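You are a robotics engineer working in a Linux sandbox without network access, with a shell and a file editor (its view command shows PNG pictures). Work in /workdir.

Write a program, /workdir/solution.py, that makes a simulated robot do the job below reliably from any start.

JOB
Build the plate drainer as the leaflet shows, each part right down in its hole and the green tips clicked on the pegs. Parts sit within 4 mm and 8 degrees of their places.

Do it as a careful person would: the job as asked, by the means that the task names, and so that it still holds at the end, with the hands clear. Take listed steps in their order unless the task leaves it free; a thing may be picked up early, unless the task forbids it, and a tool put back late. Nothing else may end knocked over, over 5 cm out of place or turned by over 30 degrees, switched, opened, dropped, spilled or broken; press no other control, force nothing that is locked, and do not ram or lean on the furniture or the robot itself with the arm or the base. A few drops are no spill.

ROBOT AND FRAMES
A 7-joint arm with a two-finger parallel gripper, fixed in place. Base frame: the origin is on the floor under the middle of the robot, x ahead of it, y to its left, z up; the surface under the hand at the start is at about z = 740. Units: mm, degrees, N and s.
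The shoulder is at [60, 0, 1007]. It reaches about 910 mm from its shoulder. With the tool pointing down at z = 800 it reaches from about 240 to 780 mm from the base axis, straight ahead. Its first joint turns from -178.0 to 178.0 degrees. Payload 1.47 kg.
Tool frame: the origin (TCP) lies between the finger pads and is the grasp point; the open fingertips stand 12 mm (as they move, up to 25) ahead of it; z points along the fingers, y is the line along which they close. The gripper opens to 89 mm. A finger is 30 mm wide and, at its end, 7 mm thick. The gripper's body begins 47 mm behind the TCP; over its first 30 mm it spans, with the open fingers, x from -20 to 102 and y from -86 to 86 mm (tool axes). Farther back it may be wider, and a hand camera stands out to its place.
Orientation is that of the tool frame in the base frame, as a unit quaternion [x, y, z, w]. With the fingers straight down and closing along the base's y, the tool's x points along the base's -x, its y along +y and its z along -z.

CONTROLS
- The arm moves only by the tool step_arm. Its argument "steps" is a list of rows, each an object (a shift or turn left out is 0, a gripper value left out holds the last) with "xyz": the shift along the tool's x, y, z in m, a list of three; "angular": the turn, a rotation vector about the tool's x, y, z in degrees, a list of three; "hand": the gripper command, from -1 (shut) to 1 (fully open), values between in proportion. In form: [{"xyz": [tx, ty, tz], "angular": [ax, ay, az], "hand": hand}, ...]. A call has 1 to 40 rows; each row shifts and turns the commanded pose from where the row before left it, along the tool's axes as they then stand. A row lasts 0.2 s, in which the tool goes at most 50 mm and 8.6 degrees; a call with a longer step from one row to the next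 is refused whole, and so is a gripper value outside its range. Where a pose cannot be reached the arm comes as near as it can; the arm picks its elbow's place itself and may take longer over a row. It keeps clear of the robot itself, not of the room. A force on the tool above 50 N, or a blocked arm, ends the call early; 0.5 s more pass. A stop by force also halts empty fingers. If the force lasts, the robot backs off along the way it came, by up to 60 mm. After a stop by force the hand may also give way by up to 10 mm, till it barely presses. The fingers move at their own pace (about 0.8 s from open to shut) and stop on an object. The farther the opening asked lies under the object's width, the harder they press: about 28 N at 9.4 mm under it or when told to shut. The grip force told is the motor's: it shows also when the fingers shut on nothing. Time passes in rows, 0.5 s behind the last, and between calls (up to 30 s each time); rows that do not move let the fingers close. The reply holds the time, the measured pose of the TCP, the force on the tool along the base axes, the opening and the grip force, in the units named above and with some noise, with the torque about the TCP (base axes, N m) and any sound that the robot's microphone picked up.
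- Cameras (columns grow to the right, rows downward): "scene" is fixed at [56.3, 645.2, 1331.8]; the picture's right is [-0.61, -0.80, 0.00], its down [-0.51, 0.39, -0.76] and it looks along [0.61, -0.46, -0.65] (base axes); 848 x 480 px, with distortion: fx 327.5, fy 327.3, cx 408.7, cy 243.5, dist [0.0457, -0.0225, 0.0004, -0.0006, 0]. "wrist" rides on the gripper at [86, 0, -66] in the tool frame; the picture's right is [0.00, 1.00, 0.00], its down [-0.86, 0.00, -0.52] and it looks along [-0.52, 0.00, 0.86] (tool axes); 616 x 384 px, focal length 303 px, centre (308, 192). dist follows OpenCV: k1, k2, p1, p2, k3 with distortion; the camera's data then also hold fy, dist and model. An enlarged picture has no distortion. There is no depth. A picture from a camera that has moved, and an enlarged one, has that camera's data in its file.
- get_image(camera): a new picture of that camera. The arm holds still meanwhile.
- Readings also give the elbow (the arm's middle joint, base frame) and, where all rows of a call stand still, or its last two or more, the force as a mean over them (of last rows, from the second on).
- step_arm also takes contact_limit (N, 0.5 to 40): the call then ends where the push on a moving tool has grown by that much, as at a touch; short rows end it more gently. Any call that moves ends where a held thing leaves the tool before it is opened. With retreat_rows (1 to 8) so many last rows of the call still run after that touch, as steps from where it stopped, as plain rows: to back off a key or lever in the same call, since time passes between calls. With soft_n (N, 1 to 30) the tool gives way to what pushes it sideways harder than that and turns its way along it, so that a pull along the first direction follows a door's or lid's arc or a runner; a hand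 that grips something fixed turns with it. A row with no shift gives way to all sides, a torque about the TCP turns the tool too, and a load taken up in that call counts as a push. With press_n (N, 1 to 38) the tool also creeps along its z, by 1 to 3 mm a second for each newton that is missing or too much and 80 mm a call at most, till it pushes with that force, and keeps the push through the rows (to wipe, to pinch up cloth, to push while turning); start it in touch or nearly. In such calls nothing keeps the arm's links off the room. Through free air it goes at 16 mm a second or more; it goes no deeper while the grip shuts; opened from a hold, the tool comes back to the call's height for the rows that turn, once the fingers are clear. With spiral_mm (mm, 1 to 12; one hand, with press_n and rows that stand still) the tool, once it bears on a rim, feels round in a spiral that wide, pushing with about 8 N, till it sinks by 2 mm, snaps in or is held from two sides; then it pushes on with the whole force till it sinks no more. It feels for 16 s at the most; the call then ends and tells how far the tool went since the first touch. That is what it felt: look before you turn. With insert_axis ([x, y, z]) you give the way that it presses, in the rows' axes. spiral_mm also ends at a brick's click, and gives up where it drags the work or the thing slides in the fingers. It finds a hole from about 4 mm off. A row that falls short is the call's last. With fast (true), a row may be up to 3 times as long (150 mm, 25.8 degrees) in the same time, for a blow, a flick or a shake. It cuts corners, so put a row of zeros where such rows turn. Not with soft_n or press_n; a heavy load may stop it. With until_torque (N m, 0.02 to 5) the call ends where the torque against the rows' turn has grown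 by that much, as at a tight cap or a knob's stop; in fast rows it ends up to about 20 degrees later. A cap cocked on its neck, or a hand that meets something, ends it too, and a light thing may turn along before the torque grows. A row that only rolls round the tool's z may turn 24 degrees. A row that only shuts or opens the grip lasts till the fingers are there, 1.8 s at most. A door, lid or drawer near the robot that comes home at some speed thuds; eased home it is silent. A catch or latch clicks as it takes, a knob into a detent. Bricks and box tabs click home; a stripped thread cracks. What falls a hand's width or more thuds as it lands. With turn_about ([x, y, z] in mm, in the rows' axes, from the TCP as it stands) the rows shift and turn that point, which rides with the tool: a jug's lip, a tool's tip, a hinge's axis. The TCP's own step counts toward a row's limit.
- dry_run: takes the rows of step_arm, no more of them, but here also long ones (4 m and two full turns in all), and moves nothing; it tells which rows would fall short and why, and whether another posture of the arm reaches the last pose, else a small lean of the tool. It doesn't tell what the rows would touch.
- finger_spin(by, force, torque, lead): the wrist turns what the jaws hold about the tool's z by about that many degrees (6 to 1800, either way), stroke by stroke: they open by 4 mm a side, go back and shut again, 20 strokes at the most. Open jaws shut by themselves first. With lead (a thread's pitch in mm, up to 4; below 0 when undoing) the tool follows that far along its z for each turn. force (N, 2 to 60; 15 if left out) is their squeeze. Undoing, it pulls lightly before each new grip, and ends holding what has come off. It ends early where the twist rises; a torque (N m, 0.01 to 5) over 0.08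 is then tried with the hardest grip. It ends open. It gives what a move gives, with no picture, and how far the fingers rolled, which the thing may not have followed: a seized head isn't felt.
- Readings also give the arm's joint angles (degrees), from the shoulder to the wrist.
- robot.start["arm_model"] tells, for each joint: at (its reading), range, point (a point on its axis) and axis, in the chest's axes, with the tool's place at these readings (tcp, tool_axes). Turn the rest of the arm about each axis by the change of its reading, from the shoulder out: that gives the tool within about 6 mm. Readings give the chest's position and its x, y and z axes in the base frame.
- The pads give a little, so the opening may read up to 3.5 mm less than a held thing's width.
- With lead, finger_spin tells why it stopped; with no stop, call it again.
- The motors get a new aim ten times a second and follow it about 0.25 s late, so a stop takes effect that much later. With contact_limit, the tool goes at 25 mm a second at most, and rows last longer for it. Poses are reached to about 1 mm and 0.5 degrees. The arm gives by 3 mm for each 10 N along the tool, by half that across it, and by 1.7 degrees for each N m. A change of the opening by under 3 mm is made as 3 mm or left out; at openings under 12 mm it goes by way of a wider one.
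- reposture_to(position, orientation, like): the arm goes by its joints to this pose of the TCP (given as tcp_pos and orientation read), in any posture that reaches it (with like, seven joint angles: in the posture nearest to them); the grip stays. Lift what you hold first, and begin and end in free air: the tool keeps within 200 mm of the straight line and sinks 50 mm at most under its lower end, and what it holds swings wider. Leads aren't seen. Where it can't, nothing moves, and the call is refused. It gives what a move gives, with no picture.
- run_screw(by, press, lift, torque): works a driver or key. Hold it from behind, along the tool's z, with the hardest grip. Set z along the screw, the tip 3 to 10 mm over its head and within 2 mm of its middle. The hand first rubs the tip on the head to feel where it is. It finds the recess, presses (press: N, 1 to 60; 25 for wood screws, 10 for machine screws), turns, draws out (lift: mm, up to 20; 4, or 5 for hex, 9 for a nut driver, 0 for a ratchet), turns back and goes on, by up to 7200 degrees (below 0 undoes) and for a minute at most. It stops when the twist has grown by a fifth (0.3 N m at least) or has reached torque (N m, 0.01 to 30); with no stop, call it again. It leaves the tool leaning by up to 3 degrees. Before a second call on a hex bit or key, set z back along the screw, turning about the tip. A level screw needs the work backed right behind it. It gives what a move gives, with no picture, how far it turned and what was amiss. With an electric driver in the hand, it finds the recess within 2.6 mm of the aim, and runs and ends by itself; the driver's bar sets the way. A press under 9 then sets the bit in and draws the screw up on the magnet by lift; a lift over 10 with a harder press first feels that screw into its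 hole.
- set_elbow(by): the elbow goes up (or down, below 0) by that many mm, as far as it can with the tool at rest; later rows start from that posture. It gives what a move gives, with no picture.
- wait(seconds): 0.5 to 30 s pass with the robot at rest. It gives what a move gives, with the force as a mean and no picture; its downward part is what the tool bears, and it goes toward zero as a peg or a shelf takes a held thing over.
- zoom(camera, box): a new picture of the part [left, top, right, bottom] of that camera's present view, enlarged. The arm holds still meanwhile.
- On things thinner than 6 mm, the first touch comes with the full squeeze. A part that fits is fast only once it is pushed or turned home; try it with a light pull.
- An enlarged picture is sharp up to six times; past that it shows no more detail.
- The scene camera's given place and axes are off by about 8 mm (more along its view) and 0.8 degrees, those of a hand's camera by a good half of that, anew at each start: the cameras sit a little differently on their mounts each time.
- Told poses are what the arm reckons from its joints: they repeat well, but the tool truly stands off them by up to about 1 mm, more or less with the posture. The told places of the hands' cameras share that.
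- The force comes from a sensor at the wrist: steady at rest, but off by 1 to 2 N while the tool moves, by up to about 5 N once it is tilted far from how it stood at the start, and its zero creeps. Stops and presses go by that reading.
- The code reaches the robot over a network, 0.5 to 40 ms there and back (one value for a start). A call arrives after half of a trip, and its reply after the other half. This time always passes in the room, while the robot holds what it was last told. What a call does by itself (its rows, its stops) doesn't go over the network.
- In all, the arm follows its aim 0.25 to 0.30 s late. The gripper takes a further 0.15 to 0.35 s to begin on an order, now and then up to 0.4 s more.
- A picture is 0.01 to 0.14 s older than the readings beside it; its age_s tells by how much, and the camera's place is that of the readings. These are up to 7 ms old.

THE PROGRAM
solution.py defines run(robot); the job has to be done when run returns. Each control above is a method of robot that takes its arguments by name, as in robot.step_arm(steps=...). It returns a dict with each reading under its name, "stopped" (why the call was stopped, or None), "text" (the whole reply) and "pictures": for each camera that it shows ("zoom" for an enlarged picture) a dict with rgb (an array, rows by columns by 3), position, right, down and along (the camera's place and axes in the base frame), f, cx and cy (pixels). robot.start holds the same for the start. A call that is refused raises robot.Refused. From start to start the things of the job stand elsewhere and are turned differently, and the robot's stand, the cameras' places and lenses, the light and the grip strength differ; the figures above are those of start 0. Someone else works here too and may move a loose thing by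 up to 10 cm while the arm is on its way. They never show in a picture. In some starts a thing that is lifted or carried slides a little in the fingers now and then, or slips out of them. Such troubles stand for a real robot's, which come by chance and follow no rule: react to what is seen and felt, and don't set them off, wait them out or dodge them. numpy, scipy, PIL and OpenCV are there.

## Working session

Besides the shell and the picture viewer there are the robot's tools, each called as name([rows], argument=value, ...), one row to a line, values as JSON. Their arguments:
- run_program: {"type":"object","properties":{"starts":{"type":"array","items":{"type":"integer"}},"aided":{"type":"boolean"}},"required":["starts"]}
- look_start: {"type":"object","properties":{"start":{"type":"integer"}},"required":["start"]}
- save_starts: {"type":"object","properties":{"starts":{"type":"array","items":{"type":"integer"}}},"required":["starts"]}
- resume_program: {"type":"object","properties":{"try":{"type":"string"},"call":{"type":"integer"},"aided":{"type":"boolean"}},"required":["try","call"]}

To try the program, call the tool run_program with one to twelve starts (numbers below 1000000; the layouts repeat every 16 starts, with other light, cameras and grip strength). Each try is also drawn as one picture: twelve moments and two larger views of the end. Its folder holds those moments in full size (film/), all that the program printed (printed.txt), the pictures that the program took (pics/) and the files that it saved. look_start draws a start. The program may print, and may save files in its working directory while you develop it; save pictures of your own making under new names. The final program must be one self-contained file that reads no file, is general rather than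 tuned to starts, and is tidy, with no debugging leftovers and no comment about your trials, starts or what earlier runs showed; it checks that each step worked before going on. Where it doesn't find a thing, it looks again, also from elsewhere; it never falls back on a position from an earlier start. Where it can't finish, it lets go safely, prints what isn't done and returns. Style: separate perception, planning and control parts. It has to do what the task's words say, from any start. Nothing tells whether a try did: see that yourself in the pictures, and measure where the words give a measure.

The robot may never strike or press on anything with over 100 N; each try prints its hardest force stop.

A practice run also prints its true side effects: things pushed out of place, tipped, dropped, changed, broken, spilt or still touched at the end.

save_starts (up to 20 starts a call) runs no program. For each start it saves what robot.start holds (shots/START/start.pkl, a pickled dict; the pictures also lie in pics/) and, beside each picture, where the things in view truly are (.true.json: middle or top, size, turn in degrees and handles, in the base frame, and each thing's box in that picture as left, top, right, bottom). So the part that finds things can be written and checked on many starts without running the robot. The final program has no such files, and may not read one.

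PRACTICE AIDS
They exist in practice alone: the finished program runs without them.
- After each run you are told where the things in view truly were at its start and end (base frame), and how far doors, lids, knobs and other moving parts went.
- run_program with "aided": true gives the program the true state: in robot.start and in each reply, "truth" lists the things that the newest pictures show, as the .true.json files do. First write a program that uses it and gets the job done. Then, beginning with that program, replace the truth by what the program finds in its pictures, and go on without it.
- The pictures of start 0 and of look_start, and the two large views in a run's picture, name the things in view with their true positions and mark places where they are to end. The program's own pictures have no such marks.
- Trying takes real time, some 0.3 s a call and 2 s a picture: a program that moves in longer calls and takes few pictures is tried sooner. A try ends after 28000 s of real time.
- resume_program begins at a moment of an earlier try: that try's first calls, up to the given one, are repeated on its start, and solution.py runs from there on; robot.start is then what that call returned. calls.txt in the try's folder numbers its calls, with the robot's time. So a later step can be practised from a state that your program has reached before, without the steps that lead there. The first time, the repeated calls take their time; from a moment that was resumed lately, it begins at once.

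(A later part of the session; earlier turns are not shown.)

```bash
cd /workdir && cat src/70_build.py
```

```text
class Builder(Surveyor):
    """Fetches the parts and puts them in their seats."""

    def __init__(self, robot):
        super().__init__(robot)
        self.seats = leaflet_steps()

    def mouth_of(self, seat):
        """The frame of a seat's mouth, upright."""
        host = seat.host.part.pose if seat.host else self.room.board
        return shift(place(host, seat.mouth)) @ turn(Z, heading(self.room.board[:3, 0]))

    def home_of(self, seat):
        return self.mouth_of(seat) @ shift(-seat.depth * Z)

    # ---- taking and leaving

    def choose(self, seat):
        """A loose part for the seat, and how to take it: the nearest, unless another is much easier."""
        if self.missing(seat.kind):
            self.hunt(seat.kind, origin(self.arm.aim))
        loose = [part for part in self.room.parts if part.kind is seat.kind and part.seat is None]
        best = None, Plan()
        for part in sorted(loose, key=lambda part: length(part.middle - origin(self.room.board))):
            if not part.upright:
                self.inspect(part)
            plan = Planner(self.room, part).plan(self.home_of(seat), seat.depth + LOOK_GAP)
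            best = (part, plan) if plan.cost < best[1].cost else best
            if plan.cost < EASY:
                break
        if best[0] is None:
            raise Trouble(f"no {seat.kind.name} could be {'reached' if loose else 'found'}")
        return best

    def take(self, part, plan):
        """Picks a part up; False if a last look shows that the fingers have no room there."""
        arm, grasp = self.arm, plan.grasp
        in_part = inverse(part.pose) @ plan.tool
        self.straighten(40)
        arm.grip(grasp.opening)
        self.travel(plan.tool @ shift(-STAND_OFF * Z))
        self.confirm(part)
        tool = part.pose @ in_part
        if self.room.hand_clearance(tool @ shift(np.outer((0, -20, -40), Z)), grasp.opening, part).min() < 0:
            return False
        if not (arm.move(tool @ shift(-40 * Z), contact_limit=TOUCH) and arm.move(tool, 10.0, contact_limit=TOUCH)
                and abs(arm.grip(0.0) - grasp.width + 1) < 3):
            arm.grip(grasp.opening)
            arm.move(tool @ shift(-STAND_OFF * Z))
            raise Lost(part)
        # The fingers draw the part to their middle; across them it stays where it was.
        self.in_tool = shift(origin(inverse(arm.pose) @ tool) * (1, 0, 1)) @ inverse(in_part)
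        self.held, self.grasp = part, grasp
        arm.move(shift(30 * (axis_z(part.pose) if part.in_holder else Z)) @ arm.aim, 10.0)
        self.check_hold()
        return True

    def let_go(self):
        arm = self.arm
        self.held.pose, self.held = self.held_pose, None
        arm.grip(self.grasp.opening)
        arm.move(arm.aim @ shift(-STAND_OFF * Z), 20.0)

    def best_spin(self, pose, lift):
        """The turn of the held part about its own axis that suits that pose best."""
        grasp = Grasp(inverse(self.in_tool), self.grasp.width, self.grasp.opening)
        return inverse(pose) @ Planner(self.room, self.held).hold(pose, grasp, lift).tool @ self.in_tool

    def put_down(self, pose):
        pose = pose @ self.best_spin(pose, 40.0)
        self.travel(shift(LOOK_GAP * Z) @ pose @ inverse(self.in_tool))
        self.arm.tare()
        self.look_in_hand([self.camera.look_at(self.held_points(), 10.0)])
        self.arm.move(shift(6 * Z) @ pose @ inverse(self.in_tool), contact_limit=TOUCH)
        self.arm.press(2.5, 10.0)
        self.check_hold()
        self.let_go()

    # ---- seating

    def held_points(self):
        return place(self.held_pose, self.held.kind.balls[:, :3])

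    def look_in_hand(self, views, doubt=1.0):
        """Finds how the held part lies in the fingers."""
        tool, pose = self.arm.pose, self.held_pose
        rod, across = pose[:3, :3] @ self.grasp.rod, tool[:3, 1]
        pads = pose_from([rod, across, np.cross(rod, across)], place(pose, self.grasp.point))
        fit = fit_in_hand(self.held.kind, views, pose, pads, doubt)
        self.in_tool = inverse(tool) @ fit.pose
        return fit

    def look_at_mouth(self, seat, views):
        if seat.host is None:
            fit = refine(BOARD, views, self.room.board, (2, 2, 0.7, 0.01, 0.01, 0.1), self.mouth_of(seat))
            return shift(place(fit.pose, seat.mouth)) @ turn(Z, heading(fit.pose[:3, 0]))
        host = seat.host.part
        host.pose = refine(host.kind, views, host.pose, (0.7, 0.7, 0.3, 1.5, 1.5, 0.01), shift(origin(host.pose)),
                           floor=self.room.board[2, 3], reaches=(4, 3, 2, 1.2, 0.8)).pose
        return self.mouth_of(seat)

    def line_up(self, seat, mouth, doubt):
        """Looks at the held part and the mouth under it; returns the mouth's frame."""
        kind = self.held.kind
        ends = np.vstack([place(mouth, kind.feet), place(self.held_pose, kind.feet)])
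        views = [self.camera.look_at(np.vstack([ends, self.held_points()]), 14.0)]
        if kind is PEG:
            views.append(self.camera.look_at(ends, 14.0))
        self.look_in_hand(views, doubt)
        return self.look_at_mouth(seat, views)

    def sunk(self, mouth):
        """How far the held part is in the mouth."""
        return -place(inverse(mouth) @ self.held_pose, self.held.kind.feet)[:, 2].min()

    def push_home(self, seat, mouth):
        """Pushes a part that has entered its seat right down; False if it sticks near the mouth."""
        arm, snaps = self.arm, self.arm.snaps
        if seat.depth - self.sunk(mouth) > 40:
            arm.move(shift((self.sunk(mouth) - seat.depth + 5) * Z) @ arm.aim, 10.0, contact_limit=TOUCH)
        for force in CLICK_PUSHES if seat.kind is TIP else PUSHES:
            arm.press(force, seat.depth - self.sunk(mouth) + 3)
            if arm.snaps > snaps if seat.kind is TIP else self.sunk(mouth) > seat.depth - PROUD:
                break
        arm.ease()
        return arm.snaps > snaps or self.sunk(mouth) > 0.55 * seat.depth

    def insert(self, seat):
        """Brings the held part over its seat and feels its way in."""
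        arm, mouth, doubt = self.arm, self.mouth_of(seat), 1.0
        spin = self.best_spin(self.home_of(seat), seat.depth + LOOK_GAP)

        def tool_at(*offset):
            return mouth @ shift(offset) @ spin @ inverse(self.in_tool)

        self.travel(tool_at(0, 0, LOOK_GAP))
        arm.tare()
        for attempt, aside in enumerate(PECKS):
            if attempt % 3 == 1 or not attempt:
                if attempt:
                    arm.move(tool_at(0, 0, LOOK_GAP))
                self.check_hold()
                mouth = self.line_up(seat, mouth, doubt)
                arm.move(tool_at(*aside, 10))
            arm.move(tool_at(*aside, 5))
            arm.move(tool_at(*aside, 2.5))
            arm.press(FIRM_FEEL if seat.kind is TIP else FEEL, 8.0)
            self.check_hold()
            if self.sunk(mouth) > 3.5 and self.push_home(seat, mouth):
                return
            if seat.host is None and self.sunk(mouth) < 6:
                # It stands on the board, which tells how far it sticks out of the fingers.
                self.in_tool, doubt = inverse(arm.pose) @ shift(self.sunk(mouth) * Z) @ self.held_pose, 0.3
            arm.move(shift((6 + max(0.0, self.sunk(mouth))) * Z) @ arm.pose)
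        raise Trouble(f"{seat.name} does not go in")

    def click_with_fingertips(self, seat):
        """Pushes on a tip that the grip alone did not click; tells whether it is down now."""
        arm, snaps, part = self.arm, self.arm.snaps, seat.part
        on_top = Grasp(shift((TIP.height + 12) * Z) @ DOWN @ shift(-fingertip(0.0) * Z), 0.0, 0.0)
        arm.grip(0.0)
        self.travel(Planner(self.room, part).hold(self.home_of(seat) @ shift(8 * Z), on_top).tool)
        arm.tare()
        arm.press(FEEL, 30.0)
        for force in FINGERTIP_PUSHES:
            arm.press(force, 5.0)
            top = place(arm.pose, fingertip(0.0) * Z)[2] - place(self.home_of(seat), TIP.height * Z)[2]
            if arm.snaps > snaps or top < 0:
                break
        arm.ease()
        arm.move(shift(STAND_OFF * Z) @ arm.aim, 20.0)
        return arm.snaps > snaps or abs(top) < PROUD

    def check_seat(self, seat):
        """Looks whether a part is right down in its seat: from here, and if in doubt from two more sides."""
        part, home = seat.part, self.home_of(seat)
        pivot = shift(origin(seat.host.part.pose) - origin(home)) @ home if seat.host else home
        floor = None if seat.kind is TIP else self.mouth_of(seat)[2, 3]
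        views = [self.camera.look_at(part.balls()[:, :3], 15.0)]
        for again in (False, True):
            if again:
                views = self.look_from_round(part.middle, 200 + part.kind.size, 2, part.kind.size + 15)
            down, free = (fit_in_seat(part.kind, views, home, pivot, floor, rise) for rise in (0, 20))
            if down.quality > GOOD_FIT - 0.1 and (free.pose[2, 3] - home[2, 3] < PROUD
                                                  or down.quality > free.quality - 0.03):
                part.pose = down.pose
                return True
        if free.quality < GOOD_FIT - 0.1:
            raise Lost(part)
        part.pose = free.pose
        return False

    def try_seat(self, seat):
        """One go at a seat; tells whether it is filled now."""
        part, plan = self.choose(seat)
        if not self.take(part, plan):
            return False
        if plan.stopover is not None:
            self.put_down(plan.stopover)
            return False
        snaps = self.arm.snaps
        self.insert(seat)
        self.let_go()
        part.seat, seat.part = seat, part
        clicked = seat.kind is not TIP or self.arm.snaps > snaps or self.click_with_fingertips(seat)
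        return self.check_seat(seat) and clicked

    def fill(self, seat):
        for _ in range(8):
            try:
                if self.try_seat(seat):
                    return
            except Lost as lost:
                self.relocate(lost.part)
            if seat.part:
                seat.part.seat, seat.part = None, None
        raise Trouble(f"{seat.name} could not be put in")

    def build(self):
        self.survey()
        for seat in self.seats:
            self.fill(seat)
        self.arm.move(shift(60 * Z) @ self.arm.aim)


def run(robot):
    Builder(robot).build()
```

```bash
cd /workdir && cat src/50_control.py src/60_job.py
```

```text
# =============================================================================
# Control
# =============================================================================

GIVE = 0.7  # mm that the arm yields to each newton, pressing down


class Arm:
    """Moves the tool and the fingers, and keeps track of the commanded pose."""

    def __init__(self, robot):
        self.robot, self.reply = robot, robot.start
        self.aim, self.snaps, self.unloaded = self.pose, 0, 0.0

    @property
    def pose(self):
        pose = shift(self.reply["tcp_pos"])
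        pose[:3, :3] = Rotation.from_quat(self.reply["orientation"]).as_matrix()
        return pose

    @property
    def opening(self):
        return self.reply["width"]

    def step(self, rows, **options):
        self.reply = self.robot.step_arm(steps=rows, **options)
        self.snaps += "snap" in (self.reply.get("heard") or "")
        return not self.reply["stopped"]

    def is_at(self, goal):
        miss = inverse(goal) @ self.pose
        return length(origin(miss)) < 4 and length(turn_of(miss)) < 2

    def follow(self, poses, **options):
        """Goes through the poses; False if something stopped the arm."""
        moves = inverse(np.concatenate([self.aim[None], poses[:-1]])) @ poses
        rows = [{"xyz": (origin(move) / 1000).tolist(), "angular": turn_of(move).tolist()} for move in moves]
        for first in range(0, len(rows), 40):
            if not self.step(rows[first:first + 40], **options):
                self.aim = self.pose
                return False
        # The commanded pose isn't told; lean the reckoning of it toward the readings.
        miss = inverse(poses[-1]) @ self.pose
        share = 0.3 if length(origin(miss)) < 1.5 else 1.0
        self.aim = poses[-1] @ shift(share * origin(miss)) @ turn(share * turn_of(miss))
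        return True

    def move(self, goal, step=45.0, **options):
        return self.follow(straight(self.aim, goal, step), **options)

    def reposture(self, goal, joints):
        """Takes the posture nearest to these joint angles, if the arm can."""
        try:
            self.reply = self.robot.reposture_to(position=origin(goal).tolist(), like=joints.tolist(),
                                                 orientation=Rotation.from_matrix(goal[:3, :3]).as_quat().tolist())
        except self.robot.Refused:
            self.reply = self.robot.set_elbow(by=200)
        self.aim = self.pose

    def tare(self):
        self.unloaded = self.reply["wrist_force"][2]

    def press(self, force, way):
        """Creeps down till the tool pushes with the force or has gone at least that way."""
        level, axis = self.pose[2, 3], self.aim[:3, :3].T @ -Z
        for _ in range(4):
            free = self.step([{}] * int(np.clip(5 + way / 2.5, 6, 40)), insert_axis=axis.tolist(),
                             press_n=float(np.clip(force + self.unloaded, 1, 38)))
            push = self.reply["wrist_force"][2] - self.unloaded
            if not free or push > 0.75 * force or level - self.pose[2, 3] > way:
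                break
        self.aim = shift((self.pose[2, 3] - GIVE * max(0.0, push) - self.aim[2, 3]) * Z) @ self.aim

    def ease(self):
        """Takes the push off, and with it the bend that it has put into the arm."""
        self.press(1.5, 5.0)

    def grip(self, opening):
        self.step([{"hand": float(np.clip(2 * opening / WIDEST - 1, -1, 1))}])
        return self.opening


class Lost(Trouble):
    """A part isn't where it was thought to be."""

    def __init__(self, part):
        super().__init__(f"the {part.kind.name} was lost")
        self.part = part


class Mover:
    """Moves the hand through the room, with or without a part in it."""

    def __init__(self, robot):
        self.arm = Arm(robot)
        self.kinematics = Kinematics(robot.start)
        self.room = Room(self.kinematics, TABLE_GUESS)
        self.held = self.grasp = self.in_tool = None

    @property
    def held_pose(self):
        return self.arm.pose @ self.in_tool

    def check_hold(self):
        if self.held and self.arm.reply["stopped"]:
            self.arm.grip(0.0)
        if self.held and self.arm.opening < 0.7 * self.grasp.width:
            part, self.held = self.held, None
            part.pose = self.held_pose
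            raise Lost(part)

    def follow_route(self, goal):
        arm = self.arm
        twist, wrist = self.kinematics.twist(arm.aim), -arm.reply["joint angles"][6]
        legs = self.room.route(arm.aim, wrist + wrap(twist - wrist), goal, arm.opening, self.held, self.in_tool)
        for leg in legs or ():
            arm.follow(leg)
            self.check_hold()
            if not arm.is_at(leg[-1]):
                return False
        return legs is not None

    def straighten(self, allowed):
        """The upper arm winds round as the arm works. Past the allowed angle it is unwound, high over the table."""
        kinematics = self.kinematics
        if abs(self.arm.reply["joint angles"][2]) > allowed:
            above = shift(kinematics.shoulder) @ turn(Z, kinematics.bearing(self.arm.aim)) @ shift((430, 0, 80)) @ DOWN
            if not self.follow_route(above):
                self.arm.move(shift((above[2, 3] - self.arm.aim[2, 3]) * Z) @ self.arm.aim)
            self.arm.reposture(above, kinematics.solve(above[None])[0][0])
            self.check_hold()

    def travel(self, goal):
        if self.held is None:
            self.straighten(75)
        if not self.follow_route(goal):
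            self.straighten(0)
            if not self.follow_route(goal):
                raise Trouble("the hand finds no way to its goal")


class Camera:
    """The camera on the hand."""

    def __init__(self, robot, arm):
        self.robot, self.arm = robot, arm
        self.error, self.white = np.eye(4), np.ones(3, np.float32)
        self.whole = View(robot.start["pictures"]["wrist"], self, arm.opening)

    def look(self):
        return View(self.robot.get_image(camera="wrist")["pictures"]["wrist"], self, self.arm.opening)

    def look_at(self, points, margin):
        """An enlarged picture that holds the points and margin mm round them."""
        local = place(inverse(self.arm.pose @ CAMERA_IN_TOOL @ self.error), points)
        pixels, rim = self.whole.pixels(local), margin * self.whole.focal / np.maximum(local[:, 2:], 30)
        size = np.array(self.whole.rgb.shape[1::-1], float)
        low, high = np.clip((pixels - rim).min(0), 0, size), np.clip((pixels + rim).max(0), 0, size)
        share = max(((high - low) / size).max(), 1 / 6)
        if share > 0.9:
            return self.look()
        corner = np.clip((low + high - size * share) / 2, 0, size * (1 - share))
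        reply = self.robot.zoom(camera="wrist", box=[round(v) for v in (*corner, *(corner + size * share))])
        return View(reply["pictures"]["zoom"], self, self.arm.opening)


# =============================================================================
# The job
# =============================================================================

GOOD_FIT = 0.55
TOUCH, FEEL, FIRM_FEEL = 6.0, 4.0, 7.0
PUSHES, CLICK_PUSHES, FINGERTIP_PUSHES = (8.0, 14.0), (14.0, 17.0, 20.0), (16.0, 22.0, 28.0, 34.0)
PROUD = 2.4
PECKS = [(0, 0)] * 4 + [tuple(point[:2]) for point in np.vstack([circle(0.7, 0, 3), circle(1.3, 0, 6)])]
# Where to look for parts, in the board's frame: the mat's ends, then the rest of the table.
AREAS = [(-10, -320), (-10, 310), (200, -380), (-60, 0), (200, 380), (0, -560), (0, 560)]


class Surveyor(Mover):
    """Carries the camera about and keeps the room's picture up to date."""

    def __init__(self, robot):
        super().__init__(robot)
        self.start = robot.start
        self.camera = Camera(robot, self.arm)

    def reach_viewpoint(self, tool):
        try:
            self.travel(tool)
        except Trouble:
            return False
        return True

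    def look_from_round(self, target, distance, count, margin=None):
        views = []
        for _ in range(count):
            tool = self.room.viewpoint(self.arm.aim, target, distance, self.arm.opening,
                                       [origin(view.pose) for view in views])
            if tool is not None and self.reach_viewpoint(tool):
                views.append(self.camera.look_at(target[None], margin) if margin else self.camera.look())
        return views

    def find_board(self):
        room, level = self.room, TABLE_GUESS + MAT_THICKNESS + BOARD_THICKNESS
        # Until the table has been seen, the hand stays above anything that may stand on it.
        room.fixtures = [Slab(shift((0, 0, level)), (-3000, -3000, -50), (3000, 3000, 110))]
        self.arm.grip(12.0)
        seen = recognise_board(self.camera.whole, level)
        hints = [spot for name in ("wrist", "scene") for spot in wood_centres(self.start["pictures"][name], level)]
        hints += [place(shift(self.kinematics.shoulder * (1, 1, 0)) @ turn(Z, bearing), (470, 0, level))
                  for bearing in (0, 40, 80, 120, -40, -80, -120)]
        while seen is None and hints:
            spot = hints.pop(0)
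            if length((spot - self.kinematics.shoulder)[:2]) < 750:
                for view in self.look_from_round(spot, 380, 1):
                    seen = recognise_board(view, level)
        if seen is None:
            raise Trouble("the board was not found")
        board, side, sightings = seen[0], np.sign(self.kinematics.twist(self.arm.aim)), []
        for twist, tilt, distance in ((120, 0, 350), (75, 25, 450), (25, -12, 340), (-15, 20, 260), (-70, 5, 400),
                                      (-20, 0, 380), (20, 15, 300), (50, 0, 400)):
            tool = looking_at(origin(board), distance, self.kinematics.bearing(board) + side * twist, tilt)
            if len(sightings) < 5 and np.isfinite(room.costs(tool[None, None], 12.0)[0]) and self.reach_viewpoint(tool):
                view = self.camera.look()
                seen = recognise_board(view, level)
                sightings += [(view, *seen[1:])] if seen else []
        if len(sightings) < 3:
            raise Trouble("the board's holes show in too few pictures")
        views = [sighting[0] for sighting in sightings]
        self.camera.white = white_of(views)
        room.board = calibrate(sightings, board, self.camera)
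        for view in views:
            view.forget()
        return views

    def map_table(self, views):
        """Enters the table, the mat, the board and the leaflet's stand in the room."""
        room, board = self.room, self.room.board
        room.table_level = board[2, 3] - BOARD_THICKNESS - MAT_THICKNESS
        room.supports = [Slab(find_mat(views, board).pose, (*-MAT_HALF, -MAT_THICKNESS), (*MAT_HALF, 0)),
                         Slab(board, (*-BOARD_HALF, -BOARD_THICKNESS), (*BOARD_HALF, 0))]
        leaflet = find_leaflet(views, board)
        if leaflet.quality > GOOD_FIT:
            room.fixtures.append(Slab(leaflet.pose, (-LEAFLET_HALF - 5, -10, -150),
                                      (LEAFLET_HALF + 5, LEAFLET_HEIGHT + 5, 5)))
        else:
            room.fixtures.append(Slab(board, (BOARD_HALF[0] + 45, -250, -50), (500, 250, 260)))

    def missing(self, kind):
        return KIT[kind] - sum(part.kind is kind for part in self.room.parts)

    def enter(self, fits):
        """Enters the parts of these fits in the room, as far as they are sound and such parts are missing."""
        for fit in fits:
            if (self.missing(fit.kind) and fit.quality > GOOD_FIT and fit.views >= 2
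                    and not self.room.is_taken(fit.kind, fit.pose)):
                self.room.parts.append(Part(fit.kind, fit.pose))

    def spot_parts(self, kind, views, centre, radius, in_holder=False):
        """Looks for the parts of a kind in the pictures, round the centre."""
        room = self.room
        blur = 6.0 if kind is POT else 3.0
        spots = room.spots(centre, radius, 2 * blur)
        square = heading(room.board[:3, 0]) + np.array([0, 90])
        guesses = resting_poses(kind, views, spots, kind.standing, [0] if kind.round else square)
        floor = room.table_level + MAT_THICKNESS + HOLDER_HEIGHT if in_holder else None
        if not in_holder:
            guesses = np.r_[guesses, resting_poses(kind, views, spots, kind.lying, np.arange(0, 360, 15))]
        if in_holder and kind is LOW_HOOP:
            self.enter(find_racked_hoops(views, guesses, floor))
        else:
            self.enter(discover(kind, views, guesses, blur, 2 * self.missing(kind) + 2, floor))

    def survey(self):
        room = self.room
        self.map_table(self.find_board())
        seen = {}
        for kind in (PEG, INSERT, POT, TIP, LOW_HOOP):
            for area in AREAS if kind.round else AREAS[1::-1] + AREAS[2:]:
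                if self.missing(kind):
                    centre = place(room.board, (*area, 0))
                    if area not in seen:
                        seen[area] = self.look_from_round(centre, 380, 3)
                    self.spot_parts(kind, seen[area], centre, 300 if kind.round else 170, kind in HELD_UPRIGHT)
        # Now that it is known what stands on the table, the hand may go down between.
        del room.fixtures[0]
        for part in room.parts:
            if part.in_holder:
                half = abs(part.kind.feet).max(0)[:2] + (11 if part.kind.round else 17)
                foot = shift(origin(part.pose)) @ turn(Z, heading(part.pose[:3, 0]))
                room.fixtures.append(Slab(foot, (*-half, 0), (*half, HOLDER_HEIGHT)))

    def hunt(self, kind, near):
        """Looks for a missing part, first near a place and then all over the table."""
        room = self.room
        centres = [near] + sorted(place(room.board, [(*area, 0) for area in AREAS]), key=lambda c: length(c - near))
        wanted = self.missing(kind)
        for index, centre in enumerate(centres):
            centre = np.array([*centre[:2], room.board[2, 3]])
            views = self.look_from_round(centre, 380 if index else 300, 3)
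            self.spot_parts(kind, views, centre, 220 if index else 140)
            if self.missing(kind) < wanted:
                return

    def relocate(self, part):
        self.room.parts.remove(part)
        self.hunt(part.kind, part.middle)

    def inspect(self, part):
        """Looks closely from two sides at how a part lies."""
        kind = part.kind
        views = self.look_from_round(part.middle, 200 + kind.size, 2, kind.size + 15)
        spots = self.room.spots(part.middle, 12, 4)
        guesses = [resting_poses(kind, views, spots, stance, yaws)
                   for stance, yaws in ((kind.standing, [0]), (kind.lying, np.arange(0, 360, 10)))]
        fits = discover(kind, views, np.concatenate(guesses), 2.5, 1)
        if not fits or fits[0].quality < GOOD_FIT:
            raise Lost(part)
        part.pose = fits[0].pose

    def confirm(self, part):
        """Takes a last look at a part from where the hand is, and at the hoops that lean beside it."""
        views = [self.camera.look_at(part.balls()[:, :3], 20.0)]
        for other in self.room.parts:
            if (other is not part and other.in_holder and other.seat is None and not other.kind.round
                    and length(other.middle - part.middle) < 55):
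                fit = fit_in_holder(other.kind, views, other.pose)
                other.pose = fit.pose if fit.quality > GOOD_FIT + 0.1 else other.pose
        fit = (fit_in_holder if part.in_holder else fit_at_rest)(part.kind, views, part.pose)
        if fit.quality < GOOD_FIT - 0.1 or not fit.views:
            raise Lost(part)
        part.pose = fit.pose
```

```bash
cd /workdir && cat src/10_geometry.py src/20_kit.py
```

```text
"""Builds the plate drainer: pegs, green tips, tall hoops, low hoops, pot, drain insert.

Lengths are mm, angles degrees. A pose is a 4 x 4 matrix in the base frame; most
helpers also take stacks of poses.
"""
import cv2
import numpy as np
from scipy.optimize import least_squares
from scipy.spatial.transform import Rotation

# =============================================================================
# Geometry
# =============================================================================

X, Y, Z = np.eye(3)
NOWHERE = np.zeros(3)


class Trouble(Exception):
    """A step that could not be done."""


def length(vectors):
    return np.sqrt((np.asarray(vectors) ** 2).sum(-1))


def unit(vectors):
    return vectors / (length(vectors)[..., None] + 1e-12)


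def wrap(angle):
    return (angle + 180.0) % 360.0 - 180.0


def angle_between(a, b):
    return np.degrees(np.arccos(np.clip((unit(a) * unit(b)).sum(-1), -1, 1)))


def heading(vectors):
    return np.degrees(np.arctan2(vectors[..., 1], vectors[..., 0]))


def shift(offsets):
    offsets = np.asarray(offsets, float)
    poses = np.tile(np.eye(4), offsets.shape[:-1] + (1, 1))
    poses[..., :3, 3] = offsets
    return poses


def turn(axis, angles=1.0):
    """Turns by rotation vectors, or about one axis by each of the angles."""
    vectors = np.asarray(angles, float)[..., None] * np.asarray(axis, float)
    poses = shift(np.zeros(vectors.shape))
    matrices = Rotation.from_rotvec(vectors.reshape(-1, 3), degrees=True).as_matrix()
    poses[..., :3, :3] = matrices.reshape(vectors.shape + (3,))
    return poses


def turn_of(poses):
    vectors = Rotation.from_matrix(poses[..., :3, :3].reshape(-1, 3, 3)).as_rotvec(degrees=True)
    return vectors.reshape(poses.shape[:-2] + (3,))


def swing(a, b):
    """Rotation vector of the smallest turn from direction a to direction b."""
    return unit(np.cross(a, b)) * angle_between(a, b)[..., None]


def pose_from(axes, position):
    left, _, right = np.linalg.svd(np.array(axes, float).T)
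    pose = shift(position)
    pose[:3, :3] = left @ right
    return pose


def inverse(poses):
    return np.linalg.inv(poses)


def place(poses, points):
    """Points given in the poses' own frames, in the outer frame."""
    points = np.asarray(points, float)
    if points.ndim == 1:
        return poses[..., :3, :3] @ points + poses[..., :3, 3]
    return points @ np.swapaxes(poses[..., :3, :3], -1, -2) + poses[..., None, :3, 3]


def origin(poses):
    return poses[..., :3, 3]


def axis_z(poses):
    return poses[..., :3, 2]


def lattice(*values):
    """Every combination of the values, one to a row."""
    return np.stack(np.meshgrid(*values, indexing="ij"), -1).reshape(-1, len(values)).astype(float)


def span(first, last, step):
    return np.linspace(first, last, int(np.ceil(abs(last - first) / step)) + 1)


def variants(pose, frame, x=(0,), y=(0,), z=(0,), about_x=(0,), about_y=(0,)):
    """The pose under every combination of these shifts and turns in the frame."""
    moves = lattice(x, y, z, about_x, about_y, [0])
    return frame @ shift(moves[:, :3]) @ turn(moves[:, 3:]) @ inverse(frame) @ pose


def along(corners, step):
    """Evenly spread points on a line through the corners, with their directions and spacing."""
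    corners = np.asarray(corners, float)
    way = np.r_[0, np.cumsum(length(np.diff(corners, axis=0)))]
    count = max(1, round(way[-1] / step))
    marks = (np.arange(count) + 0.5) * way[-1] / count
    points = np.column_stack([np.interp(marks, way, column) for column in corners.T])
    directions = unit(np.diff(corners, axis=0))[np.searchsorted(way, marks) - 1]
    return points, directions, way[-1] / count


def circle(radius, height, count, centre=(0, 0)):
    angles = np.radians(np.arange(count) * 360.0 / count)
    return np.column_stack([centre[0] + radius * np.cos(angles), centre[1] + radius * np.sin(angles),
                            np.full(count, height)])


def box_distance(points, low, high):
    """Signed distance of points from an axis-parallel box."""
    out = np.maximum(low - points, points - high)
    return length(np.maximum(out, 0)) + np.minimum(out.max(-1), 0)


class Outline:
    """The lines along which a thing shows edges, as samples in its own frame.

    A sample is a point of a centre line, its direction and the radius of the rounding
    about it. The edge lies where the line of sight grazes that rounding. It counts while
    its outward normal lies within two bounds and its face is turned to the camera.
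    """

    def __init__(self, table=np.zeros((0, 17))):
        self.table = table
        self.point, self.direction, self.bound_a, self.bound_b, self.face = (
            table[:, 3 * i:3 * i + 3] for i in range(5))
        self.radius, self.weight = table[:, 15], table[:, 16]

    def __add__(self, other):
        return Outline(np.vstack([self.table, other.table]))

    @classmethod
    def of(cls, points, directions, weight, radius=0.0, bounds=(NOWHERE, NOWHERE), face=NOWHERE):
        vectors = [np.broadcast_to(v, points.shape) for v in (points, directions, *bounds, face)]
        return cls(np.column_stack(vectors + [np.full(len(points), v) for v in (radius, weight)]))

    @classmethod
    def rod(cls, corners, radius, step):
        points, directions, spacing = along(corners, step)
        return cls.of(points, directions, spacing, radius) + cls.of(points, -directions, spacing, radius)

    @classmethod
    def rim(cls, radius, height, way, count, rounding=0.0):
        """The end of a turned part, as far as it is on the silhouette; way is Z or -Z."""
        points = circle(radius - rounding, height - way[2] * rounding, count)
        outward = circle(1, 0, count)
        sides = [cls.of(points, sign * np.cross(Z, outward), 2 * np.pi * radius / count, rounding,
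                        (outward, way)) for sign in (1, -1)]
        return sides[0] + sides[1]

    @classmethod
    def ring(cls, radius, height, face, count, centre=(0, 0)):
        """A sharp round edge on a flat face."""
        return cls.of(circle(radius, height, count, centre), np.cross(Z, circle(1, 0, count)),
                      2 * np.pi * radius / count, face=face)

    @classmethod
    def rectangle(cls, low, high, step):
        """Sharp straight edges on the face z = 0."""
        corners = [(x, y, 0) for x, y in (low, (high[0], low[1]), high, (low[0], high[1]), low)]
        return cls.of(*along(corners, step), face=Z)

    def moved(self, pose):
        vectors = [v @ pose[:3, :3].T for v in (self.direction, self.bound_a, self.bound_b, self.face)]
        return Outline(np.column_stack([place(pose, self.point), *vectors, self.radius, self.weight]))

    def thinned(self, count):
        share = max(1.0, len(self.table) / count)
        table = self.table[np.arange(0, len(self.table) - 0.5, share).astype(int)].copy()
        table[:, 16] *= share
        return Outline(table)

    def seen_from(self, eyes):
        """Edge points, their outward normals and their visible lengths (0 where unseen)."""
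        sight = self.point - eyes[..., None, :]
        normals = np.cross(self.direction, sight)
        aside = length(normals) + 1e-9
        normals /= aside[..., None]
        seen = (((normals * self.bound_a).sum(-1) >= 0) & ((normals * self.bound_b).sum(-1) >= 0)
                & ((sight * self.face).sum(-1) <= 0) & (aside > 1.1 * self.radius))
        grazed = self.radius / np.sqrt(np.maximum(1 - (self.radius / aside) ** 2, 0.1))
        points = self.point + grazed[..., None] * normals
        return points, normals, seen * self.weight * aside / length(sight)


# =============================================================================
# The kit and the hand: sizes and shapes
# =============================================================================

TABLE_GUESS = 740.0
BOARD_HALF = np.array([105.0, 170.0])
BOARD_THICKNESS = 26.0
MAT_HALF = np.array([165.0, 440.0])
MAT_THICKNESS = 10.0
HOLE_DEPTH = 18.5
HOOP_HALF = 40.0
HOLDER_HEIGHT = 16.0
RACK_PITCH = 33.0
LEAFLET_HALF, LEAFLET_HEIGHT, LEAFLET_SLOPE = 210.0, 297.0, 60.0

# Seats in the board's frame: origin amid its top, x toward the peg row, y away from the recess.
PEG_SEATS = [(68.0, y) for y in (-120.0, -40.0, 40.0, 120.0)]
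HOOP_SEATS = [(-40.0, 145.0 - 30.0 * i) for i in range(7)]
POT_SEAT = (-40.0, -115.0)
HOOP_HOLES = [(x + side * HOOP_HALF, y) for x, y in HOOP_SEATS for side in (-1, 1)]
HOLES = np.array([(x, y, 0.0) for x, y in HOOP_HOLES + PEG_SEATS])

DOWN = turn(X, 180.0)
CAMERA_IN_TOOL = pose_from([(0, 1, 0), (-0.856, 0, -0.517), (-0.517, 0, 0.856)], (86.5, 0, -66.7))
WIDEST = 88.8
PAD_HALF = 15.0


def fingertip(opening):
    """How far the fingertips stand ahead of the TCP; the fingers swing on 55 mm links."""
    return np.sqrt(55.0 ** 2 - (opening / 2 - 8.2) ** 2) - 29.4


def finger_boxes(opening):
    """Pads first, then the bars and links behind them, as (low, high) corners in the tool frame."""
    gap, tip = opening / 2, fingertip(opening)
    boxes = []
    for half, inner, outer, back, front in ((PAD_HALF, gap, gap + 7, 42, 0), (9, gap + 7, gap + 14.5, 40, 11),
                                            (15, gap, gap + 18, 58, 36), (15, gap, gap + 35, 66, 52),
                                            (12, 0, gap + 55, 105, 62)):
        boxes += [((-half, inner, tip - back), (half, outer, tip - front)),
                  ((-half, -outer, tip - back), (half, -inner, tip - front))]
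    return np.array(boxes, float)


BODY_BOXES = np.array([((-27, -58, -100), (27, 58, -47)), ((-40, -58, -170), (40, 58, -100)),
                       ((66, -16, -90), (108, 16, -46)), ((30, -8, -145), (85, 8, -75)),
                       ((-68, -25, -160), (-35, 25, -90)), ((-50, -50, -290), (50, 50, -170))], float)


class Grasp:
    """A way to hold a part: the tool's pose in the part's frame, the width held and the opening
    with which the fingers come and go. The pads bear about a point on a rod of the part."""

    def __init__(self, pose, width, opening, cost=0.0, point=NOWHERE, rod=Z):
        self.pose, self.width, self.opening, self.cost = pose, width, opening, cost
        self.point, self.rod = point, rod


def end_grasps(level, width, opening, sideways=(0,), cost=0.0):
    """Hold something round along z from above, with the fingertips down to level."""
    return [Grasp(shift(level * Z) @ DOWN @ turn(Y, tilt) @ shift((aside, 0, -fingertip(width))), width, opening,
                  cost + abs(tilt) / 30 + abs(aside) / 10, (level + 10) * Z)
            for tilt, aside in lattice((0, -15, 15, -30, 30), sideways)]


def side_grasps(level, width, opening, depth, cost=0.0):
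    """Hold something round along z about level, the pads' leading corner depth past its axis.
    The tool is tilted from the z axis, with its camera to either side."""
    grasps = []
    for tilt, flip in lattice((45, 60, 75, 90, 105, 120, 135, 150), (0, 180)):
        sin, cos = np.sin(np.radians(tilt)), np.cos(np.radians(tilt))
        # The axis crosses the pad from its leading side edge to its end, or to its other side edge.
        start = depth * cos / sin
        end = -np.copysign(min(depth * sin / max(abs(cos), 1e-6), 2 * PAD_HALF / sin - abs(start)), cos)
        corner = np.array([-depth, 0, level - (start + end) / 2])
        pad_end = corner + np.copysign(PAD_HALF, cos) * np.array([cos, 0, -sin])
        pose = shift(pad_end) @ DOWN @ turn(Y, -tilt) @ turn(Z, flip) @ shift((0, 0, -fingertip(width)))
        grasps.append(Grasp(pose, width, opening, cost + tilt / 30, level * Z))
    return grasps


def hoop_grasps(height, wire):
    """By the bar, best rolled so that the camera sees both feet; a flat hoop also by a leg."""
    grasps, bar = [], (height - wire / 2) * Z
    for roll, cost in ((10, 2.5), (20, 0.0), (32, 0.5), (45, 1.2)):
        for side, pitch in lattice((-1, 1), (-30, -15, 0, 15, 30)):
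            pose = shift(bar) @ DOWN @ turn(X, side * roll) @ turn(Y, pitch) @ shift((9.0 - fingertip(wire)) * Z)
            grasps.append(Grasp(pose, wire, wire + 12, cost + abs(pitch) / 20, bar, X))
    for side in (-1, 1):
        leg = shift(side * HOOP_HALF * X)
        grasps += [Grasp(leg @ turn(Z, 90.0) @ grasp.pose, wire, grasp.opening, grasp.cost, place(leg, grasp.point))
                   for grasp in side_grasps(height - 30, wire, wire + 16, wire / 2 - 0.8, cost=3.0)]
    return grasps


def balls_along(corners, radius):
    points = along(corners, radius * 1.5)[0]
    return np.column_stack([points, np.full(len(points), radius)])


def balls_round(radius, height, size):
    points = circle(radius - size, height, int(4 * radius / size))
    return np.column_stack([points, np.full(len(points), size)])


class Kind:
    """A kind of thing. A part's frame has z up and its origin under the part as it stands.

    Its outline is for seeing it and its balls for keeping clear of it. The marks are heights on
    its axis at which it has its colour; its stances are the ways it can rest on a level top.
    """

    def __init__(self, name, outline, height=0.0, balls=None, grasps=(), lying=None, colour=None, marks=(),
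                 spins=np.arange(0, 360, 15), feet=((0, 0, 0),)):
        self.name, self.outline, self.height, self.balls = name, outline, height, balls
        self.colour, self.marks = colour, np.outer(marks, Z)
        self.spins, self.feet = turn(Z, spins), np.array(feet, float)
        self.round = len(spins) > 2
        self.rough = outline.thinned(90)
        self.middle = np.array([0, 0, height / 2])
        self.size = length(outline.point - self.middle).max()
        self.standing = np.eye(4)
        self.lying = None if lying is None else lying @ shift(-self.middle)
        self.grasps = sorted(filter(self.fits_hand, grasps), key=lambda grasp: grasp.cost)

    def fits_hand(self, grasp):
        centres = place(inverse(grasp.pose), self.balls[:, :3])
        return all((box_distance(centres, low, high) > self.balls[:, 3] + margin).all()
                   for boxes, margin in ((BODY_BOXES, 4.0), (finger_boxes(grasp.width), -0.8))
                   for low, high in boxes)


def make_peg(radius=5.0, height=115.0):
    outline = (Outline.rod([(0, 0, 3), (0, 0, height - 3)], radius, 3.0)
               + Outline.rim(radius - 0.3, height, Z, 24, 2.0) + Outline.rim(radius - 0.3, 0, -Z, 24, 2.0))
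    grasps = end_grasps(height - 28, 2 * radius, 28.0) + side_grasps(height - 25, 2 * radius, 28.0, radius - 1.0)
    return Kind("peg", outline, height, balls_along([(0, 0, 1), (0, 0, height - 1)], radius), grasps,
                shift((0, 0, radius)) @ turn(Y, 90.0), "wood", (35, 70, 105))


def make_tip(radius=9.5, height=21.5, rounding=5.5):
    outline = (Outline.rod([(0, 0, 0), (0, 0, height - rounding)], radius, 1.5)
               + Outline.rim(radius, height, Z, 32, rounding) + Outline.rim(radius, 0, -Z, 32))
    balls = np.vstack([[(0, 0, height - radius, radius)], balls_round(radius, 2.5, 2.5)])
    grasps = (end_grasps(5.0, 2 * radius, 36.0, (0, -7, 7, -11, 11)) + end_grasps(11.5, 2 * radius, 36.0, cost=3.0)
              + side_grasps(9.0, 2 * radius, 36.0, radius - 2.0))
    return Kind("tip", outline, height, balls, grasps, shift((0, 0, radius)) @ turn(Y, 90.0), "green", (6, 15))


def make_hoop(name, height, radius=3.0, bend=16.5):
    quarter = np.radians(np.linspace(0, 90, 7))
    corner = np.column_stack([HOOP_HALF - bend + bend * np.cos(quarter), 0 * quarter,
                              height - radius - bend + bend * np.sin(quarter)])
    half = np.vstack([[(HOOP_HALF, 0, 1.0)], corner])
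    wire = np.vstack([half, half[::-1] * (-1, 1, 1)])
    outline, feet = Outline.rod(wire, radius, 3.0), [(-HOOP_HALF, 0, 0), (HOOP_HALF, 0, 0)]
    for foot in feet:
        outline += Outline.rim(radius, 0, -Z, 12, 1.0).moved(shift(foot))
    return Kind(name, outline, height, balls_along(wire, radius), hoop_grasps(height, 2 * radius),
                shift((0, 0, radius)) @ turn(X, 90.0), spins=(0, 180), feet=feet)


def make_pot(radius=29.0, height=95.0, wall=3.0):
    outline = (Outline.rod([(0, 0, 3), (0, 0, height)], radius, 4.0) + Outline.rim(radius, 0, -Z, 40, 2.5)
               + Outline.rim(radius, height, Z, 40) + Outline.ring(radius - wall, height, Z, 32))
    balls = [balls_round(radius, level, 3.0) for level in (3.0, height - 3)]
    balls += [balls_round(radius, level, 5.0) for level in span(14, height - 14, 12)]
    grasps = (end_grasps(height - 32, 2 * radius, 82.0) + side_grasps(height - 25, 2 * radius, 82.0, 14.0)
              + side_grasps(28.0, 2 * radius, 82.0, 14.0, cost=2.0))
    return Kind("pot", outline, height, np.vstack(balls), grasps, shift((0, 0, radius)) @ turn(Y, 90.0))


def make_insert(radius=24.5, height=118.0, stem=3.5, knob=8.0, neck=98.0, disc=3.0):
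    outline = (Outline.rim(radius, 0, -Z, 40) + Outline.rim(radius, disc, Z, 40)
               + Outline.rod([(0, 0, 25), (0, 0, neck - 5)], stem, 4.0) + Outline.rim(knob, neck, -Z, 20, 2.0)
               + Outline.rod([(0, 0, neck + 2), (0, 0, height - 3)], knob, 3.0)
               + Outline.rim(knob, height, Z, 20, 3.0))
    balls = np.vstack([balls_round(radius, 3.0, 3.0), balls_along([(0, 0, 3), (0, 0, neck)], stem),
                       [(0, 0, neck + knob, knob), (0, 0, height - knob, knob)]])
    grasps = (end_grasps(neck + 2, 2 * knob, 40.0) + side_grasps(height - 10, 2 * knob, 40.0, knob - 2.0)
              + side_grasps(50.0, 2 * stem, 32.0, 9.0, cost=2.0))
    droop = np.degrees(np.arcsin((radius - knob) / (height - 5)))
    return Kind("insert", outline, height, balls, grasps,
                shift((0, 0, (radius + knob) / 2 - 0.3)) @ turn(Y, 90.0 + droop), "green", (2, height - 10))


def make_board():
    outline = Outline.rectangle(-BOARD_HALF, BOARD_HALF, 12.0) + Outline.ring(29.3, 0, Z, 24, POT_SEAT)
    for centres, radius in ((HOOP_HOLES, 3.6), (PEG_SEATS, 5.4)):
        for centre in centres:
            outline += Outline.ring(radius, 0, Z, 10, centre)
    return Kind("board", outline)


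PEG, TIP, POT, INSERT = make_peg(), make_tip(), make_pot(), make_insert()
TALL_HOOP, LOW_HOOP = make_hoop("tall hoop", 108.0), make_hoop("low hoop", 76.0)
KIT = {PEG: 4, INSERT: 1, POT: 1, TIP: 4, TALL_HOOP: 4, LOW_HOOP: 3}
HELD_UPRIGHT = (PEG, TALL_HOOP, LOW_HOOP)
BOARD = make_board()
MAT = Kind("mat", Outline.rectangle(-MAT_HALF, MAT_HALF, 20.0))
LEAFLET = Kind("leaflet", Outline.rectangle((-LEAFLET_HALF, 0), (LEAFLET_HALF, LEAFLET_HEIGHT), 15.0))


class Seat:
    """A place for a part. Its mouth lies on the board or on the part in the host seat, and the
    part goes in by depth."""

    def __init__(self, name, kind, mouth, depth=HOLE_DEPTH, host=None):
        self.name, self.kind, self.mouth, self.depth, self.host = name, kind, mouth, depth, host
        self.part = None


def leaflet_steps():
    """The seats, in the leaflet's order."""
    pegs = [Seat(f"peg {i + 1}", PEG, (*spot, 0)) for i, spot in enumerate(PEG_SEATS[::-1])]
    tips = [Seat(f"tip {i + 1}", TIP, (0, 0, PEG.height), 12.5, peg) for i, peg in enumerate(pegs)]
    hoops = [Seat(f"hoop {i + 1}", TALL_HOOP if i < 4 else LOW_HOOP, (*spot, 0)) for i, spot in enumerate(HOOP_SEATS)]
    pot = Seat("pot", POT, (*POT_SEAT, 0))
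    return pegs + tips + hoops + [pot, Seat("insert", INSERT, (0, 0, POT.height), 89.0, pot)]
```

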